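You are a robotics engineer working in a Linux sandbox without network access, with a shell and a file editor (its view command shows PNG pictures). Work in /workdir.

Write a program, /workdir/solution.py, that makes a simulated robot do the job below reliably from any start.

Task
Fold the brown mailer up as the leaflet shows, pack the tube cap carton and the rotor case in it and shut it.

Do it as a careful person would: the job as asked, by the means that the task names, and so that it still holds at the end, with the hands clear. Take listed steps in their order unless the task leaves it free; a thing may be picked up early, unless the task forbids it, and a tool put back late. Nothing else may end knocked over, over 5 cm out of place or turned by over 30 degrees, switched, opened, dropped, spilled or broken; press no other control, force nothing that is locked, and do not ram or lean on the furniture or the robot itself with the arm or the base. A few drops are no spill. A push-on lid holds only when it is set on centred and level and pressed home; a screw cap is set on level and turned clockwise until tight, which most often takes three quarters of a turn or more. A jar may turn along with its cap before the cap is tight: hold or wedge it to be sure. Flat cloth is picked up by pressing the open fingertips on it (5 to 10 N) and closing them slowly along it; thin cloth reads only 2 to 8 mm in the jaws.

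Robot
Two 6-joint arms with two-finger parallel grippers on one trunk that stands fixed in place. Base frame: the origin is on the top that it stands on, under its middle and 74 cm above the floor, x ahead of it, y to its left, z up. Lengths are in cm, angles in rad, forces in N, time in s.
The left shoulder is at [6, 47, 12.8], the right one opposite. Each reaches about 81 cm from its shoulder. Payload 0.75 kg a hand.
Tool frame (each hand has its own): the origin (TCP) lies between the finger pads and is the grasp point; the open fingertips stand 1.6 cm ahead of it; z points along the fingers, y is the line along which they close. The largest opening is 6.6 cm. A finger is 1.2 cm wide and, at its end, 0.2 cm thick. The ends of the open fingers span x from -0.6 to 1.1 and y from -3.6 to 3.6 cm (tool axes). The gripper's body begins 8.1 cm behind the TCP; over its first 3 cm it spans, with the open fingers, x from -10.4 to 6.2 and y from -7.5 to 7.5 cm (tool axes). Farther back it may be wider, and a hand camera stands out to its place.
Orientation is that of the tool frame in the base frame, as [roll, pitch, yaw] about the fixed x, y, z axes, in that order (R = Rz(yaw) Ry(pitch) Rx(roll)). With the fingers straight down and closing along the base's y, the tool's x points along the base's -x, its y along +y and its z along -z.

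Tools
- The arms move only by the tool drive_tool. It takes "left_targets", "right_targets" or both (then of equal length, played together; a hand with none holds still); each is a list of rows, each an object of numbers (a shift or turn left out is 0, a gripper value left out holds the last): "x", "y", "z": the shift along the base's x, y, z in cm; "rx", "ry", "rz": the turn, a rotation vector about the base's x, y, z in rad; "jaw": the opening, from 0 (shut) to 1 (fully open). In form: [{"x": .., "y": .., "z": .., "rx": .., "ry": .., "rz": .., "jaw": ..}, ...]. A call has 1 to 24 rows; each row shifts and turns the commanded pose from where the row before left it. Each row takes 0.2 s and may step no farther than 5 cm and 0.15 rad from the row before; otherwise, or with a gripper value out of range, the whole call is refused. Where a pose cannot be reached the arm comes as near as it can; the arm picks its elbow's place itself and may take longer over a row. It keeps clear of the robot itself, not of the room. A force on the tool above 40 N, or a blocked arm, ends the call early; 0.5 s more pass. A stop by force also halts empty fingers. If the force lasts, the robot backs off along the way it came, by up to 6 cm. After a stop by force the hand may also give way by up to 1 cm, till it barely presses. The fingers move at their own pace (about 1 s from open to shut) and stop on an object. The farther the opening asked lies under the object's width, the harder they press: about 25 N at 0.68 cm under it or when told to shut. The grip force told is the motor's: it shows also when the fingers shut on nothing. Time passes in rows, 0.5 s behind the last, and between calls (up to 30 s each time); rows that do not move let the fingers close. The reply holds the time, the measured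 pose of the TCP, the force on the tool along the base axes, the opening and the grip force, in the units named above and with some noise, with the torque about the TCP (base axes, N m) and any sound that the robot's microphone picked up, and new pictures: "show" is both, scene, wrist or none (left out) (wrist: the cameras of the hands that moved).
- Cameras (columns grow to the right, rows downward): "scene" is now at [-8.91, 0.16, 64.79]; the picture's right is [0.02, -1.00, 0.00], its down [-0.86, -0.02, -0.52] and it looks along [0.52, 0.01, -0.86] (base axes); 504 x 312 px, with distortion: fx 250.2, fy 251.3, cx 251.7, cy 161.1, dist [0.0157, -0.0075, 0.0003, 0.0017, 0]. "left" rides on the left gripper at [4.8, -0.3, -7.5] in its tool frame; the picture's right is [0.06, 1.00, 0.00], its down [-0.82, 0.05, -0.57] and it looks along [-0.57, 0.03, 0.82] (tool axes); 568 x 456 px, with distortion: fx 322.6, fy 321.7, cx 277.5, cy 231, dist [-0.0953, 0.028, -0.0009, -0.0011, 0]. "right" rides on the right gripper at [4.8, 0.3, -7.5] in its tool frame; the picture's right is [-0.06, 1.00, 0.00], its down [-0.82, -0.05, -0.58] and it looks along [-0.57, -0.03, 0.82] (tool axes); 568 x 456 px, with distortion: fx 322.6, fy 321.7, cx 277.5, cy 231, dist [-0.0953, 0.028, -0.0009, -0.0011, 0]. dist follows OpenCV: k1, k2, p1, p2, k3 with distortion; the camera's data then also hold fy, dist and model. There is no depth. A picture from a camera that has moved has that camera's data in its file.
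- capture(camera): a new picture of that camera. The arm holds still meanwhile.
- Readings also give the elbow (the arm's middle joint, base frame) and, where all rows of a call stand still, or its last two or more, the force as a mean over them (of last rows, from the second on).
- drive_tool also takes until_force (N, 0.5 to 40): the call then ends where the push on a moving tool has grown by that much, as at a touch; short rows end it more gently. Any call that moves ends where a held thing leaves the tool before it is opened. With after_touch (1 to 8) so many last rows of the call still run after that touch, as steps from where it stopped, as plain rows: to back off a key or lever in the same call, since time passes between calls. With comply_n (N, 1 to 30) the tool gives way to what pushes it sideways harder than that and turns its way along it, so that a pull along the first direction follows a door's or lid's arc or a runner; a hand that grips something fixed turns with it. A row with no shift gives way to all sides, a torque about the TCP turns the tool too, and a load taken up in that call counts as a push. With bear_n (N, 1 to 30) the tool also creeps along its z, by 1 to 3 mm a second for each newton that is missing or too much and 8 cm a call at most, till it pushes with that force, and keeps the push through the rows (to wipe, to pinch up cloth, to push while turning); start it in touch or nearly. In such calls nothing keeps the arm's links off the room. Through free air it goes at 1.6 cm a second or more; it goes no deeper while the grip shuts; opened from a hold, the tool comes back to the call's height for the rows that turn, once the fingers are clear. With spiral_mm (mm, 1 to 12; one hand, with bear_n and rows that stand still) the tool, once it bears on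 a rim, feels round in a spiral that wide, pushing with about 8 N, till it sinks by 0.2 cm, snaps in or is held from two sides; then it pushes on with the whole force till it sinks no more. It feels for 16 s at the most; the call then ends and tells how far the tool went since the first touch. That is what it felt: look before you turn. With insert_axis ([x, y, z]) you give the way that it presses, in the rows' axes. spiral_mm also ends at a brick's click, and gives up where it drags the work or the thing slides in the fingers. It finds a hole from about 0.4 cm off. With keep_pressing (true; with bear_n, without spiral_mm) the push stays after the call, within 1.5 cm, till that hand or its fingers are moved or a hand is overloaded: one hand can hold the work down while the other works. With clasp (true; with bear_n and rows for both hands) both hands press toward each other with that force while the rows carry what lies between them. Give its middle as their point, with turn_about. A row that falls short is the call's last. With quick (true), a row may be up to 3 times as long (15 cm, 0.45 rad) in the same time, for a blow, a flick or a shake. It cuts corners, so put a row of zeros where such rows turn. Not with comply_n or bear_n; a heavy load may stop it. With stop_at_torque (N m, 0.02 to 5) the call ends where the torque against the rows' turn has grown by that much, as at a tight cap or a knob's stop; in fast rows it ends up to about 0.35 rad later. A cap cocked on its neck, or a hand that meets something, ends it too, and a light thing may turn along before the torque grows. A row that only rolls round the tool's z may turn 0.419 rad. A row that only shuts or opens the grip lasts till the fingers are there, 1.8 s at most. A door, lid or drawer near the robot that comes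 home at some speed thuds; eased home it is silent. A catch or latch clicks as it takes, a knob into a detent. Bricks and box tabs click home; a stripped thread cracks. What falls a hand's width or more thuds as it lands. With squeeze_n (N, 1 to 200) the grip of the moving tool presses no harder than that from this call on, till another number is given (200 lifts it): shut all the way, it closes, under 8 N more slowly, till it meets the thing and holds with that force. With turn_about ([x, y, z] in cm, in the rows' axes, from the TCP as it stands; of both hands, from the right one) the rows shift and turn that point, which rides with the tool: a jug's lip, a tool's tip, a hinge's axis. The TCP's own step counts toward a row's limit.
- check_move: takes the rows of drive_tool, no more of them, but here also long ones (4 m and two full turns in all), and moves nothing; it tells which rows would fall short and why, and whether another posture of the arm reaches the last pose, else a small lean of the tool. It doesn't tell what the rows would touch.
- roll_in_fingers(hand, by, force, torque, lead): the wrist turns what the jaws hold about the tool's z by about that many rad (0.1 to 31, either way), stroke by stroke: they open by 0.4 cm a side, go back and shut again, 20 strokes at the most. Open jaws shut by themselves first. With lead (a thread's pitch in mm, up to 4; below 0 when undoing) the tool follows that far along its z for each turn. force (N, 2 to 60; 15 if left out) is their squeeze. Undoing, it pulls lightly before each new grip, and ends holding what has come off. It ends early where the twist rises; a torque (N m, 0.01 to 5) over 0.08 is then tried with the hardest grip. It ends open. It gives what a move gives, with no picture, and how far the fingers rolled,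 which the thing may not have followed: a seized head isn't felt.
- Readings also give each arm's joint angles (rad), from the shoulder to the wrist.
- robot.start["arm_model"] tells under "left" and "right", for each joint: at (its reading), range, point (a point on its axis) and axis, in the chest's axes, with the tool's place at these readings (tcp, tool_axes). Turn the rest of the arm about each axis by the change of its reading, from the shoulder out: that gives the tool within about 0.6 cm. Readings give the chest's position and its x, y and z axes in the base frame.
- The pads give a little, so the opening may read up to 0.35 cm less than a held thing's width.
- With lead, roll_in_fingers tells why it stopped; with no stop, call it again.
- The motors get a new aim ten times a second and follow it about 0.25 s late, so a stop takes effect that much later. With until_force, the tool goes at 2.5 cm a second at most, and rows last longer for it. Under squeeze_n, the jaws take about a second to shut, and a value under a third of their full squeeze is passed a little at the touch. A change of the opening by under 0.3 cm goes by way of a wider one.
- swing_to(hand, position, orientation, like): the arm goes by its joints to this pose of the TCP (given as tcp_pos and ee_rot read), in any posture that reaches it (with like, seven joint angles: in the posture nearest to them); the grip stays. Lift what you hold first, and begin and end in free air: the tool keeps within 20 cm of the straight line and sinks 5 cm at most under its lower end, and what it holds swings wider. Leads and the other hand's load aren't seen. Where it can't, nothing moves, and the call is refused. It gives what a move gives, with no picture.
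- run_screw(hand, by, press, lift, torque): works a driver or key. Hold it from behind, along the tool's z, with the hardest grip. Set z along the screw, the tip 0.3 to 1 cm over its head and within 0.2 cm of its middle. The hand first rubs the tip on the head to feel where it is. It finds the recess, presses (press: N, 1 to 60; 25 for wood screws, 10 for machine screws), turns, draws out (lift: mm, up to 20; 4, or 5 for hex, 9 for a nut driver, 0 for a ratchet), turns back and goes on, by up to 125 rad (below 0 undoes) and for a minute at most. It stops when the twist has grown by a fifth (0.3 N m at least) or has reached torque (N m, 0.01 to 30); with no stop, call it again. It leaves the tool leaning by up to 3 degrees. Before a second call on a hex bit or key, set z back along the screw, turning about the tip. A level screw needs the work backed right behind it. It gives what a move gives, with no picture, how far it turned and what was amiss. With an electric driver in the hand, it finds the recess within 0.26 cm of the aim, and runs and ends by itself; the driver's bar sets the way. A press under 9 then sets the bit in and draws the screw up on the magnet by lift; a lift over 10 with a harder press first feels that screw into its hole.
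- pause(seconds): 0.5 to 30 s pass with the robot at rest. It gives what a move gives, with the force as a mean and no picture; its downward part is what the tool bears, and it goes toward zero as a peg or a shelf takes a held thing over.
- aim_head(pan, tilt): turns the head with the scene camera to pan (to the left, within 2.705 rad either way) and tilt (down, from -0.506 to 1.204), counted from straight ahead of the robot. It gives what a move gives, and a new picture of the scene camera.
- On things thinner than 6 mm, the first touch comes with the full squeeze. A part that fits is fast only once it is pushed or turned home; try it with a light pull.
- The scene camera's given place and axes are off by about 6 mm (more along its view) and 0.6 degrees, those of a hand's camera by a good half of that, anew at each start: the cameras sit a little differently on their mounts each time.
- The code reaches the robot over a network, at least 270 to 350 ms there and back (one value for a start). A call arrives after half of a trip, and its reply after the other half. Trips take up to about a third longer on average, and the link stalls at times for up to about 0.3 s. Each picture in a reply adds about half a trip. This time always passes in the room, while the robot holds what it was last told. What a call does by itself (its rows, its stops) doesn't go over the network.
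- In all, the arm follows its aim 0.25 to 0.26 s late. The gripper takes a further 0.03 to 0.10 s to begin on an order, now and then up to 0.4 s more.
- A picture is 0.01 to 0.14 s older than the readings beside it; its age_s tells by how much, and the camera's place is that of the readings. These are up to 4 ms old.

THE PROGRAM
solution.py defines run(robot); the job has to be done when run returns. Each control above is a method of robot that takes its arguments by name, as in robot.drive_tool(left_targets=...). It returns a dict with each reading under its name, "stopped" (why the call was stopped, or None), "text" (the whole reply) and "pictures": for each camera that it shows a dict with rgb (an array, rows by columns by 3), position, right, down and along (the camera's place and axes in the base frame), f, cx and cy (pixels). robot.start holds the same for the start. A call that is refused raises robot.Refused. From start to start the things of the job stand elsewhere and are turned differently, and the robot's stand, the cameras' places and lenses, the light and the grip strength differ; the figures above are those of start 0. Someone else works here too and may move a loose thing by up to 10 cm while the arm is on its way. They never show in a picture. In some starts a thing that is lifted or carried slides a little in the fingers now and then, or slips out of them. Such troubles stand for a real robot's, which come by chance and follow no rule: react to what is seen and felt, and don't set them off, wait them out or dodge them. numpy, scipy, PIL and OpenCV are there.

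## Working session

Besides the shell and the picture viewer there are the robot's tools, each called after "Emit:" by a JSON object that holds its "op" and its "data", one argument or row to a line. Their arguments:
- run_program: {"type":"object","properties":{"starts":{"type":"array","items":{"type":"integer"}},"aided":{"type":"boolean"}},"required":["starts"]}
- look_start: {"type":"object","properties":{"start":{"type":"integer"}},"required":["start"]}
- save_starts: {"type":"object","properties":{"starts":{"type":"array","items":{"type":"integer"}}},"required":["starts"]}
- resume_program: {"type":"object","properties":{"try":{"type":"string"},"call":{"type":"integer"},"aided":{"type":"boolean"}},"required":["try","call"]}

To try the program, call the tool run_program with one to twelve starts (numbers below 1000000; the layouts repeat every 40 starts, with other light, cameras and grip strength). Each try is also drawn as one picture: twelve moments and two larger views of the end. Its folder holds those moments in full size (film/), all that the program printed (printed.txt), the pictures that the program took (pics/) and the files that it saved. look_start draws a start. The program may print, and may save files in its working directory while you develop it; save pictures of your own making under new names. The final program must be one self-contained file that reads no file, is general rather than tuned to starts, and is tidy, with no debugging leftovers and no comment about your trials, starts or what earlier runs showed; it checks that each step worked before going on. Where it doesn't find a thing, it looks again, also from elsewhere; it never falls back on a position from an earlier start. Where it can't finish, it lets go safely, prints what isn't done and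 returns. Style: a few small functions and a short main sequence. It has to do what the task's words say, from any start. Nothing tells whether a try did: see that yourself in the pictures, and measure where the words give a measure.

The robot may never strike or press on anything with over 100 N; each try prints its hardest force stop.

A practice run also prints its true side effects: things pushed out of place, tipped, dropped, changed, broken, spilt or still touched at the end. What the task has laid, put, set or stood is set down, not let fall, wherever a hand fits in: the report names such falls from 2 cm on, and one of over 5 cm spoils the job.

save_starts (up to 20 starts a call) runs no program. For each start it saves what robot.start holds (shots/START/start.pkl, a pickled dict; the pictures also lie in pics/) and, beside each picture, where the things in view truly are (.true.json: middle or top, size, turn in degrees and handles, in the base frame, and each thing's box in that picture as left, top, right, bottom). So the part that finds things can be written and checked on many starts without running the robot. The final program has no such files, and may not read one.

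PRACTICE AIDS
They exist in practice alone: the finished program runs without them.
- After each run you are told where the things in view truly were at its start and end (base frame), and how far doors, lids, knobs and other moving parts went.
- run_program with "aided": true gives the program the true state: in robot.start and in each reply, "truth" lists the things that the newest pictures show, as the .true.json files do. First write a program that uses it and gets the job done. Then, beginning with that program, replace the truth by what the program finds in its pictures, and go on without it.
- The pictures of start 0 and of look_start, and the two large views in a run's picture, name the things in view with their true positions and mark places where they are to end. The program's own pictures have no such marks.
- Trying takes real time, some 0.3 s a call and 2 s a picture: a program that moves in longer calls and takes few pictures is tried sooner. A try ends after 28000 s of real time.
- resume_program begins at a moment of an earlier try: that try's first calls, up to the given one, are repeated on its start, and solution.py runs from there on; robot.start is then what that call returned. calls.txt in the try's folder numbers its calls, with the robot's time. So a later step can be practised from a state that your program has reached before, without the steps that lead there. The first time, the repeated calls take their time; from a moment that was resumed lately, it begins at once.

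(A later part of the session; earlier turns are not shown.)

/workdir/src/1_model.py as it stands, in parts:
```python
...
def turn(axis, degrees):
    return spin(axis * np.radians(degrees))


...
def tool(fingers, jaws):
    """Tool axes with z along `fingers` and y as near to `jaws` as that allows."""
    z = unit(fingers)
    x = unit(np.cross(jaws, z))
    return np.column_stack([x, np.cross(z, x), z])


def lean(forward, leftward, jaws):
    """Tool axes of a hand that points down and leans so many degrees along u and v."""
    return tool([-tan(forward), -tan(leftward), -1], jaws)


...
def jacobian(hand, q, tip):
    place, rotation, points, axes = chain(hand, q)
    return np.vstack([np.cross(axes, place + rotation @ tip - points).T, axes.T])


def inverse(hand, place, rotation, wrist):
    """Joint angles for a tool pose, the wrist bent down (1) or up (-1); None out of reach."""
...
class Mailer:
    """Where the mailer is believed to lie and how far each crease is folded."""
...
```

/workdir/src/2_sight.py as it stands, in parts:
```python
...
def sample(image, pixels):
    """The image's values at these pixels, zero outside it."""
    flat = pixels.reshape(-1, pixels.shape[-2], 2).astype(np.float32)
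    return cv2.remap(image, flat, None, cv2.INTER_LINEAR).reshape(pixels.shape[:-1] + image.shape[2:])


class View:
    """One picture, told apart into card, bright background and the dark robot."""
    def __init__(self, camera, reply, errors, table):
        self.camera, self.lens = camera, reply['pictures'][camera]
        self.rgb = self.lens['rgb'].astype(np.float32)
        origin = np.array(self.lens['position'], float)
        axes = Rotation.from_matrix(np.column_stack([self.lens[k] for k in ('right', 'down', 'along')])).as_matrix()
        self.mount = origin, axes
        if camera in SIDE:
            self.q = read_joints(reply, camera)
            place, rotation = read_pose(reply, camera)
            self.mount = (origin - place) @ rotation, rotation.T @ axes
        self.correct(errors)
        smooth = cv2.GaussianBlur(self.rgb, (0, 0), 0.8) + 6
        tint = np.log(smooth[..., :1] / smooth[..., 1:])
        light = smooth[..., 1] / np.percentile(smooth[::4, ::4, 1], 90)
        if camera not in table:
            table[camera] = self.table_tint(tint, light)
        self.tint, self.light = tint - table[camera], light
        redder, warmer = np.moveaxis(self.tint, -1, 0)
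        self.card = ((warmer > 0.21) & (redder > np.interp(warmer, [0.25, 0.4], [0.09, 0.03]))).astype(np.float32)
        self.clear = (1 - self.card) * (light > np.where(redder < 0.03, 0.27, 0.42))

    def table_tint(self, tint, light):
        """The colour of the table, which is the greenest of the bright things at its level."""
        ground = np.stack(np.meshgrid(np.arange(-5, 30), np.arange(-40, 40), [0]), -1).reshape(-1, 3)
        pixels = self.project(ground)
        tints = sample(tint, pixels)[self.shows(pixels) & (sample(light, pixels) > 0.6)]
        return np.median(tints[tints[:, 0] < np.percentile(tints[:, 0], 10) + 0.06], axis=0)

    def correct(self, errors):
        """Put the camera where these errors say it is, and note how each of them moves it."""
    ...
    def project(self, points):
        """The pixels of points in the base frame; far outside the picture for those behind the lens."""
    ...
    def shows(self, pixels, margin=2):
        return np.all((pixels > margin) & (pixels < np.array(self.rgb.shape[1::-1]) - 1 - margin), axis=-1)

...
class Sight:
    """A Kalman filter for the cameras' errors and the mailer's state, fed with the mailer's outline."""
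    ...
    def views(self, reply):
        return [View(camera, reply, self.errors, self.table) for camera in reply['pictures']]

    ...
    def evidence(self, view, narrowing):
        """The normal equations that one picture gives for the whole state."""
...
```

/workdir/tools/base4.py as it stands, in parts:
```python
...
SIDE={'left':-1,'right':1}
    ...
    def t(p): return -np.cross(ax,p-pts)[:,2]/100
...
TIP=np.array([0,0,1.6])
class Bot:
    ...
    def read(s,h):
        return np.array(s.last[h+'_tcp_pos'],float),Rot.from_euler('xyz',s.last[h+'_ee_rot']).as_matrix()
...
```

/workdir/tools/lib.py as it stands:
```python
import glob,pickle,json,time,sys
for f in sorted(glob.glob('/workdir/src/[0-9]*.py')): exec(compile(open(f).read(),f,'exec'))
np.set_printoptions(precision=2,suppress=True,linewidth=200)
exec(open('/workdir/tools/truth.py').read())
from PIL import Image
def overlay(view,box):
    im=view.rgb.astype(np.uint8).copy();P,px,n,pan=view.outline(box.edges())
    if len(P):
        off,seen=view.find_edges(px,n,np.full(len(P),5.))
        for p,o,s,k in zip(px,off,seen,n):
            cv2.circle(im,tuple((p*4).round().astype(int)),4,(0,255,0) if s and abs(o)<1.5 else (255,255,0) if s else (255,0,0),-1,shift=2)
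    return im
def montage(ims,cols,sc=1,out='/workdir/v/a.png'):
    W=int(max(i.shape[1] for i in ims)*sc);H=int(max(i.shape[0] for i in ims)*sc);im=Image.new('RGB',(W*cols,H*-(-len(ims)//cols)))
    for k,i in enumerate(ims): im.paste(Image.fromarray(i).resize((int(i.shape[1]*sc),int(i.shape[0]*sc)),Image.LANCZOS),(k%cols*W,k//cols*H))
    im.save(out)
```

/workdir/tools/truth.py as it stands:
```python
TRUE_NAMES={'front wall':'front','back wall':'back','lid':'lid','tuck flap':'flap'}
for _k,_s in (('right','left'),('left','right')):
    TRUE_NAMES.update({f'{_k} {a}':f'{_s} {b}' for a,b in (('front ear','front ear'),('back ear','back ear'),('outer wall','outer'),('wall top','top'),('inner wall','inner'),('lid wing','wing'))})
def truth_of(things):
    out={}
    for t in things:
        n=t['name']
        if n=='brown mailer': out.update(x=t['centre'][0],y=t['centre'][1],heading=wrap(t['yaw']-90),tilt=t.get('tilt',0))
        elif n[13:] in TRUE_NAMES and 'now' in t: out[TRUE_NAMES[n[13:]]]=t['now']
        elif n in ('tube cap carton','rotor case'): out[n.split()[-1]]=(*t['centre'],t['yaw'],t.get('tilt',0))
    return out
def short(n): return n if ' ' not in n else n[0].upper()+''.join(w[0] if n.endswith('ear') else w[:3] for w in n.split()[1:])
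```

```bash
cd /workdir && cat > src/3_items.py <<'E'


# ---------------------------------------------------------------- the items

SIZES = {'carton': np.array([8.0, 4.8, 1.8]), 'case': np.array([7.2, 4.4, 1.8])}
SURE_ITEM = 0.45


def grid(*axes):
    return np.stack(np.meshgrid(*axes), -1).reshape(-1, len(axes))


def item_colour(view, name):
    """Where a picture has the item's colour: blue for the case, white or green for the carton."""
    redder, warmer = np.moveaxis(view.tint, -1, 0)
    if name == 'case':
        return np.float32(warmer < -0.3)
    return (1 - view.card) * (view.light > 0.3) * (warmer > -0.3) * np.clip(abs(redder) / 0.05, 0, 1)


def item_scores(view, name, colour, poses, gap):
    """How clearly the item's four edges show, for each pose (x, y, z of its foot, heading)."""
    half, height = SIZES[name][:2] / 2, SIZES[name][2]
    outward = np.array([1, 1j, -1, -1j])[:, None]
    rim = outward * (np.tile(half, 2)[:, None] + 1j * np.tile(half[::-1], 2)[:, None] * np.linspace(-0.8, 0.8, 7))
    x, y, foot, heading = poses.T[:, :, None, None]
    turned = np.exp(1j * np.radians(heading))
    rim, outward = x + 1j * y + rim * turned, outward * turned
    z = foot + height * (((complex(*view.origin[:2]) - rim) / outward).real < 0)
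    inside, outside = (view.project(np.stack([p.real, p.imag, z], -1)) for p in (rim - gap * outward, rim + gap * outward))
    weight = sample(colour, inside) * view.shows(outside)
    step = np.mean((sample(view.tint, inside) - sample(view.tint, outside)) * weight[..., None], axis=2)
    return np.mean(np.tanh(np.linalg.norm(step, axis=2) / (0.5 if name == 'case' else 0.12)), axis=1)


def spot_item(view, name, near=None):
    """The item's best pose in a picture, anywhere on the table or close to `near`, and its score."""
    colour = item_colour(view, name).astype(np.float32)
    if near is None:
        poses = grid(np.arange(-6., 40), np.arange(-54., 55), [0], [0])
        poses = poses[sample(colour, view.project(poses[:, :3] + 1.8 * Z + 1.5 * np.array([U, V, -U, -V])[:, None])).mean(0) > 0.4]
        poses = np.vstack([poses + [0, 0, 0, heading] for heading in range(0, 180, 15)] + [[20, 0, 0, 0]])
        scores = [item_scores(view, name, colour, part, 0.8) for part in np.array_split(poses, 1 + len(poses) // 4000)]
        near = poses[np.concatenate(scores).argmax()]
    steps = np.arange(-3, 4)
    for stride in (0.4, 0.2, 0.08):
        poses = near + grid(steps, steps, [0], 12 * steps) * stride
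        near = poses[item_scores(view, name, colour, poses, 0.15 + stride).argmax()]
    return item_scores(view, name, colour, near[None], 0.5)[0], near
E
cat > /tmp/t.py <<'E'
exec(open('/workdir/tools/lib.py').read())
for s in range(40):
    r=pickle.load(open(f'/workdir/shots/{s}/start.pkl','rb'));S=Sight(Mailer());out=f'{s:2d}'
    for v in S.views(r):
        if v.camera!='scene': continue
        T=truth_of(json.load(open(f'/workdir/shots/{s}/pics/000_{v.camera}.true.json'))['things'])
        for n in SIZES:
            t0=time.time();sc,p=spot_item(v,n)
            if n in T: t=T[n];out+=f' | {n} {sc:.2f} at {t[0]:.0f},{t[1]:.0f} err {p[0]-t[0]:.1f} {p[1]-t[1]:.1f} {(p[3]-t[3]+90)%180-90:.0f} {time.time()-t0:.1f}s'
            else: out+=f' | {n} {sc:.2f} hidden {p}'
    print(out)
E
python3 /tmp/t.py
```

```text
 0 | carton 0.70 at 18,31 err -15.5 -30.3 48 0.0s | case 0.79 at 13,-26 err 0.4 0.3 1 0.0s
 1 | carton 0.72 at 20,35 err -18.4 -32.4 37 0.0s | case 0.38 at 26,-26 err 0.5 0.1 52 0.0sTraceback (most recent call last):
  File "/tmp/t.py", line 4, in <module>
    for v in S.views(r):
             ~~~~~~~^^^
  File "/workdir/src/2_sight.py", line 134, in views
    return [View(camera, reply, self.errors, self.table) for camera in reply['pictures']]
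            ~~~~^^^^^^^^^^^^^^^^^^^^^^^^^^^^^^^^^^^^^^^^
  File "/workdir/src/2_sight.py", line 37, in __init__
    table[camera] = self.table_tint(tint, light)
                    ~~~~~~~~~~~~~~~^^^^^^^^^^^^^
  File "/workdir/src/2_sight.py", line 48, in table_tint
    return np.median(tints[tints[:, 0] < np.percentile(tints[:, 0], 10) + 0.06], axis=0)
                                         ~~~~~~~~~~~~~^^^^^^^^^^^^^^^^^
    return _quantile_unchecked(
        a, q, axis, out, overwrite_input, method, keepdims, weights)
    return _ureduce(a,
                    func=_quantile_ureduce_func,
    ...<5 lines>...
                    overwrite_input=overwrite_input,
                    method=method)
    r = func(a, **kwargs)
    result = _quantile(arr,
                       quantiles=q,
    ...<2 lines>...
                       out=out,
                       weights=wgt)
    slices_having_nans = np.isnan(arr[-1, ...])
                                  ~~~^^^^^^^^^
IndexError: index -1 is out of bounds for axis 0 with size 0
```

```bash
cd /workdir && cat > /tmp/t.py <<'E'
exec(open('/workdir/tools/lib.py').read())
ims=[]
for s in (0,1,8,14):
    r=pickle.load(open(f'/workdir/shots/{s}/start.pkl','rb'));S=Sight(Mailer())
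    v=View('scene',r,S.errors,S.table);ims.append(v.rgb.astype(np.uint8))
    ims.append((np.dstack([item_colour(v,'carton'),v.card*.3,item_colour(v,'case')])*255).astype(np.uint8))
montage(ims,2,1.3)
E
python3 /tmp/t.py
```

```text
(no output)
```

View /workdir/v/a.png

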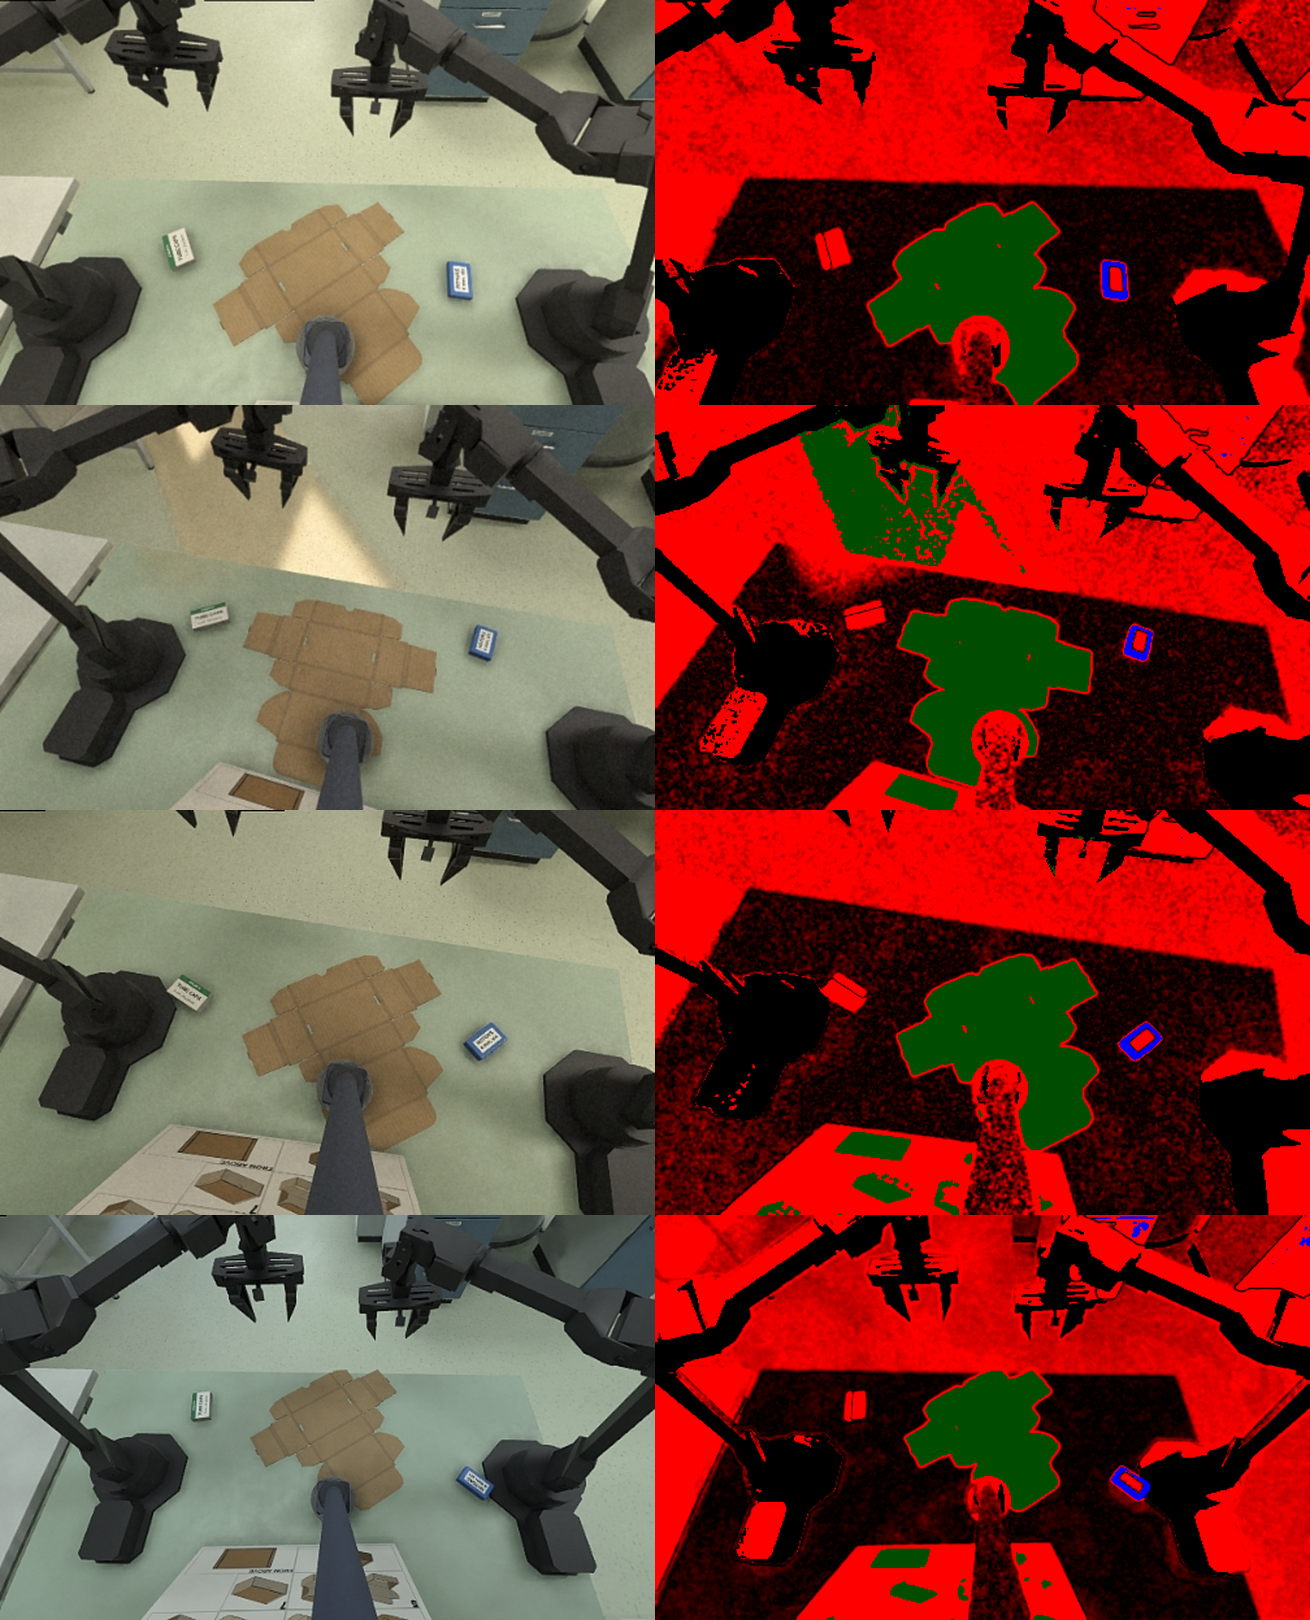

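```bash
cd /workdir && cat > src/3_items.py <<'E'


# ---------------------------------------------------------------- the items

SIZES = {'carton': np.array([8.0, 4.8, 1.8]), 'case': np.array([7.2, 4.4, 1.8])}


def grid(*axes):
    return np.stack(np.meshgrid(*axes), -1).reshape(-1, len(axes))


def item_colour(view, name):
    """Where a picture has the item's colour: blue for the case, white or green for the carton."""
    redder, warmer = np.moveaxis(view.tint, -1, 0)
    if name == 'case':
        return np.clip(-warmer / 0.2 - 1, 0, 1)
    return (1 - view.card) * (view.light > 0.25) * (warmer > -0.25) * np.clip(abs(redder) / 0.05 - 0.4, 0, 1)


def item_scores(view, name, colour, poses, gap):
    """How clearly the item's colour ends at its four edges, for each pose (x, y, z of its foot, heading)."""
    half, height = SIZES[name][:2] / 2, SIZES[name][2]
    outward = np.array([1, 1j, -1, -1j])[:, None]
    rim = outward * (np.tile(half, 2)[:, None] + 1j * np.tile(half[::-1], 2)[:, None] * np.linspace(-0.8, 0.8, 7))
    x, y, foot, heading = poses.T[:, :, None, None]
    turned = np.exp(1j * np.radians(heading))
    rim, outward = x + 1j * y + rim * turned, outward * turned
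    z = foot + height * (((complex(*view.origin[:2]) - rim) / outward).real < 0)
    inside, outside = (view.project(np.stack([side.real, side.imag, z], -1))
                       for side in (rim - gap * outward, rim + gap * outward))
    return np.mean((sample(colour, inside) - sample(colour, outside)) * view.shows(outside), axis=(1, 2))


def spot_item(view, name, near=None):
    """The item's score and pose in a picture, anywhere on the table or close to the pose `near`."""
    colour = item_colour(view, name)
    if near is None:
        poses = grid(np.arange(-6., 40), np.arange(-54., 55), [0], [0])
        hits = sample(colour, view.project(poses[:, :3] + 1.6 * (Z + np.array([U, V, -U, -V])[:, None]))).mean(0)
        poses = poses[np.argsort(hits * (np.hypot(*poses.T[:2]) > 9) > 0.2)[-1500:]]
        trials = [poses + [0, 0, 0, heading] for heading in range(0, 180, 15)]
        near = np.vstack(trials)[np.argmax([item_scores(view, name, colour, part, 0.7) for part in trials])]
    steps = np.arange(-3, 4)
    for stride in (0.4, 0.2, 0.08):
        poses = near + grid(steps, steps, [0], 12 * steps) * stride
        near = poses[item_scores(view, name, colour, poses, 0.05 + stride).argmax()]
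    return item_scores(view, name, colour, near[None], 0.5)[0], near
E
python3 - <<'E'
import re
p='/workdir/src/2_sight.py';s=open(p).read()
s=s.replace("""        if camera not in table:
            table[camera] = self.table_tint(tint, light)
        self.tint, self.light = tint - table[camera], light
""","""        if camera not in table:
            table[camera] = self.table_tint(tint, light)
        self.tint, self.light = tint - table[camera], light
""")
open(p,'w').write(s)
E
cat > /tmp/t.py <<'E'
exec(open('/workdir/tools/lib.py').read())
for s in range(40):
    r=pickle.load(open(f'/workdir/shots/{s}/start.pkl','rb'));S=Sight(Mailer());out=f'{s:2d}'
    v=View('scene',r,S.errors,S.table)
    T=truth_of(json.load(open(f'/workdir/shots/{s}/pics/000_{v.camera}.true.json'))['things'])
    for n in SIZES:
        t0=time.time();sc,p=spot_item(v,n)
        if n in T: t=T[n];out+=f' | {n} {sc:.2f} at {t[0]:.0f},{t[1]:.0f} err {p[0]-t[0]:.1f} {p[1]-t[1]:.1f} {(p[3]-t[3]+90)%180-90:.0f}'
        else: out+=f' | {n} {sc:.2f} hidden {p}'
    print(out)
E
python3 /tmp/t.py
```

```text
 0 | carton 0.87 at 18,31 err 0.8 1.6 -0 | case 0.99 at 13,-26 err 0.4 0.3 -0
 1 | carton 0.87 at 20,35 err 0.6 1.2 1 | case 0.96 at 26,-26 err 0.8 -0.1 1
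 2 | carton 0.86 at 19,26 err 0.3 0.7 1 | case 0.89 at 32,-27 err 0.2 -0.1 0
 3 | carton 0.89 at 11,31 err 1.2 0.2 -1 | case 0.98 at 4,-23 err 0.6 0.4 1
 4 | carton 0.66 at 23,38 err 0.6 -0.1 1 | case 0.80 at 14,-32 err -0.2 0.6 1
 5 | carton 0.59 at 18,36 err 1.8 1.0 -2 | case 1.00 at 3,-20 err 0.5 -0.6 -1
 6 | carton 0.95 at 2,22 err -0.1 0.8 -0 | case 0.93 at 27,-23 err 0.3 0.8 -1
 7 | carton 0.65 at 20,38 err -0.6 0.2 1 | case 0.80 at 23,-41 err 0.1 0.2 3
 8 | carton 0.80 at 14,35 err 0.7 0.8 -0 | case 1.00 at 15,-26 err 0.5 -0.4 2
 9 | carton 0.86 at 22,31 err 0.7 1.6 1 | case 0.55 at 26,-42 err 1.1 -2.2 20
10 | carton 0.45 at 20,30 err -22.2 -80.9 -66 | case 0.99 at 5,-26 err 0.1 -0.2 -1
11 | carton 0.92 at 14,29 err 0.3 0.5 1 | case 0.94 at 11,-29 err 0.8 0.3 -3
12 | carton 0.80 at 17,20 err 0.2 -1.4 -1 | case 0.79 at 22,-24 err 0.3 -0.9 -0
13 | carton 0.90 at 15,26 err 0.7 1.9 -2 | case 1.00 at 5,-28 err -0.2 0.5 1
14 | carton 0.72 at 24,36 err 0.1 -0.7 0 | case 0.96 at 5,-34 err 0.5 -0.9 2
15 | carton 0.69 at 31,-35 err 1.3 -1.7 1 | case 0.97 at 15,28 err 1.2 0.2 0
16 | carton 0.86 at 16,34 err 0.7 0.8 -0 | case 0.86 at 13,-32 err 0.1 1.6 -1
17 | carton 0.66 at 25,18 err 1.1 -0.6 -1 | case 0.87 at 25,-47 err 0.9 -1.4 2
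18 | carton 0.75 at 27,29 err 0.6 1.1 -3 | case 0.75 at 28,-38 err 0.7 0.2 2
19 | carton 0.88 at 18,34 err 1.5 1.0 0 | case 0.94 at 7,-33 err 0.8 0.0 -0
20 | carton 0.77 at 22,33 err -0.6 0.9 1 | case 0.92 at 14,-31 err -0.9 1.2 1
21 | carton 0.86 at 20,35 err 1.1 -0.0 -2 | case 0.95 at 22,-32 err 0.4 -0.4 -5
22 | carton 0.77 at 23,39 err 0.1 -0.7 2 | case 0.82 at 17,-30 err -0.0 -0.7 -2
23 | carton 0.36 at 23,-36 err 15.9 20.8 28 | case 0.98 at 13,24 err 0.0 0.5 -2
24 | carton 0.85 at 8,25 err 1.8 1.6 1 | case 0.95 at 24,-24 err 1.8 0.2 -0
25 | carton 0.96 at 1,23 err 1.0 -0.3 1 | case 1.00 at 4,-16 err 0.7 -0.6 0
26 | carton 0.42 at 4,30 err -6.1 -79.1 55 | case 0.51 at 20,-30 err 1.2 -0.3 17
27 | carton 0.82 at 12,31 err 1.1 1.1 1 | case 0.99 at 22,-27 err 1.4 0.5 1
28 | carton 0.80 at 5,27 err 0.4 0.1 3 | case 0.98 at 10,-25 err 0.2 -0.5 2
29 | carton 0.54 at 23,34 err -0.3 -0.2 1 | case 0.94 at 7,-26 err -0.3 0.2 -1
30 | carton 0.68 at 19,-28 err -0.8 1.2 0 | case 0.99 at 15,29 err -0.7 1.1 2
31 | carton 0.64 at 22,31 err 0.8 -0.9 1 | case 0.98 at 7,-30 err 1.1 -1.5 0
32 | carton 0.83 at 18,32 err -0.4 -1.1 1 | case 0.90 at 21,-35 err 0.2 -1.2 -4
33 | carton 0.48 at 8,32 err -1.0 -0.5 1 | case 0.97 at 18,-26 err -0.8 -1.3 -1
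34 | carton 0.73 at 26,34 err 0.8 -0.0 -2 | case 0.36 at 13,-32 err -1.8 2.2 -1
35 | carton 0.81 at 19,39 err 0.0 1.3 -1 | case 0.97 at 8,-27 err -0.0 0.7 -1
36 | carton 0.90 at 0,23 err 0.7 0.2 0 | case 0.84 at 8,-31 err 0.2 1.2 -0
37 | carton 0.92 at 19,30 err 0.4 1.0 -1 | case 0.99 at 18,-30 err -0.1 -0.1 -2
38 | carton 0.86 at 23,28 err 0.7 1.1 -3 | case 0.71 at 24,-39 err -0.8 -0.2 -3
39 | carton 0.86 at 19,28 err -0.6 0.2 -0 | case 0.94 at 15,-29 err -0.2 -0.4 -1
```

```bash
cd /workdir && cat > /tmp/cal.py <<'E'
exec(open('/workdir/tools/lib.py').read())
r0=pickle.load(open('/workdir/shots/37/start.pkl','rb'))
S0=Sight(Mailer());V0={c:View(c,r0,S0.errors,S0.table) for c in ('scene','left','right')}
import copy
def shot_pose(hand,x,y,z,f,o,yaw):
    s=SIDE[hand];return np.array([x,y*s,z],float),lean(f,o*s,s*U)@turn(Z,yaw*s)
def fake(hand,pose):
    p,R=shot_pose(hand,*pose);q=inverse(hand,p-R@TIP,R,1)
    if q is None or q[4]<.4: return None
    v=copy.copy(V0[hand]);v.q=q;v.correct(np.zeros(30))
    v.find_edges=lambda px,n,reach:(np.zeros(len(px)),(px[:,1]<200)|(abs(px[:,0]-277)<80))
    return v
BOXES=[(22,2,10),(15,-8,-30),(18,6,30)]
def info(v,b):
    box=Mailer();box.set(x=b[0],y=b[1],heading=b[2]);S=Sight(box);return S.evidence(v,0)[0]
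sc=V0['scene'];sc.find_edges=lambda px,n,reach:(np.zeros(len(px)),np.ones(len(px),bool))
def pose_info(pose):
    vs=[fake(h,pose) for h in SIDE]
    if None in vs: return None
    return np.array([sum(info(v,b) for v in vs)[:33,:33] for b in BOXES]),vs[0].q
P0=np.diag(1/np.r_[CAMERA_DOUBT,2,2,8]**2)
WORK=[((0,20,0),lean(0,0,V)),((0,19,1),tool([0,-.64,-.77],-V)),((-5,11,3),lean(0,33,U)),((0,8,3),lean(0,0,V)),((-9,5,17),tool([0,-1,-.2],U))]
def cost(I,detail=False):
    out=[]
    for b,i in zip(BOXES,I):
        C=np.linalg.inv(P0+i)
        for p,R in WORK:
            P=np.array(p)+[24,0,0.];q=inverse('left',P-R@TIP,R,1 if R[2,2]<-.5 else -1)
            G=np.zeros((3,33));G[:,:6]=jacobian('left',q,TIP)[:3];G[0,30]=G[1,31]=-1;G[:,32]=-np.cross(Z,P-[b[0],b[1],0])*np.pi/180
            out.append(np.diag(G@C@G.T))
    return np.sqrt(np.mean(out,0)) if detail else np.sqrt(np.mean(out)*3)
base=np.array([info(sc,b)[:33,:33] for b in BOXES])
LOOK=(29,21,19,0,30,0)
if __name__=='__main__':
    rng=np.random.default_rng(0);C=[]
    while len(C)<500:
        pose=tuple(int(x) for x in (rng.uniform(14,30),rng.uniform(12,24),rng.uniform(8,24),rng.uniform(-30,40),rng.uniform(-15,50),rng.uniform(-140,140)))
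        p,R=shot_pose('left',*pose);body=np.array([[x,y,z] for x in (-10.4,0,6.2) for y in ((-7.5,7.5) if x==0 else (0,)) for z in (-9.7,-13)]+[[0,0,-22]])@R.T+p
        if body[:,1].min()<5 or np.hypot(*body.T[:2]).min()<11 or body[:,0].max()>35 or body[:,2].min()<8 or R[2,2]>-.6: continue
        x=pose_info(pose)
        if x is not None: C.append((pose,*x))
    I0=base+pose_info(LOOK)[0];print('look only',cost(I0,True))
    for n in (3,4,5,6):
        sel=[]
        for it in range(n*3):
            if len(sel)==n: sel.pop(0)
            I=I0+sum(C[k][1] for k in sel);sel.append(min(range(len(C)),key=lambda k:cost(I+C[k][1]) if k not in sel else 9))
        print(n,cost(I0+sum(C[k][1] for k in sel),True)*10,'mm');[print('   ',C[k][0],C[k][2]) for k in sorted(sel,key=lambda k:C[k][0][5])]
E
time python3 /tmp/cal.py
```

```text
look only [0.42 0.36 0.33]
3 [0.41 0.44 0.47] mm
    (18, 18, 9, 22, 46, -124) [ 0.67 -0.19  2.49  1.11  0.92  0.39]
    (14, 15, 9, -27, 20, -88) [ 1.62 -0.19  2.33 -0.67  0.8   2.1 ]
    (18, 21, 12, -24, 29, 83) [ 1.32 -0.56  2.53 -0.42  0.63 -1.33]
4 [0.35 0.37 0.4 ] mm
    (14, 15, 9, -27, 20, -88) [ 1.62 -0.19  2.33 -0.67  0.8   2.1 ]
    (15, 17, 12, 39, -9, 7) [ 0.97  0.21  1.78  0.46  1.67 -0.75]
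    (18, 21, 12, -24, 29, 83) [ 1.32 -0.56  2.53 -0.42  0.63 -1.33]
    (25, 22, 10, 19, 38, 134) [ 0.46 -0.11  2.28  0.81  1.1   2.31]
5 [0.31 0.32 0.36] mm
    (16, 14, 8, 18, 49, -114) [ 0.87 -0.15  2.52  1.35  0.71  0.12]
    (14, 15, 9, -27, 20, -88) [ 1.62 -0.19  2.33 -0.67  0.8   2.1 ]
    (15, 17, 12, 39, -9, 7) [ 0.97  0.21  1.78  0.46  1.67 -0.75]
    (18, 21, 12, -24, 29, 83) [ 1.32 -0.56  2.53 -0.42  0.63 -1.33]
    (25, 22, 10, 19, 38, 134) [ 0.46 -0.11  2.28  0.81  1.1   2.31]
6 [0.28 0.29 0.32] mm
    (16, 14, 8, 18, 49, -114) [ 0.87 -0.15  2.52  1.35  0.71  0.12]
    (14, 15, 9, -27, 20, -88) [ 1.62 -0.19  2.33 -0.67  0.8   2.1 ]
    (15, 17, 12, 39, -9, 7) [ 0.97  0.21  1.78  0.46  1.67 -0.75]
    (17, 20, 8, -28, 7, 12) [ 1.53 -0.21  2.36 -0.61  0.94  0.14]
    (25, 16, 16, -29, 35, 117) [ 1.1  -0.39  2.33 -0.28  0.5  -2.18]
    (25, 22, 10, 19, 38, 134) [ 0.46 -0.11  2.28  0.81  1.1   2.31]
real	1m6.644s
user	1m6.678s
sys	0m0.060s
```

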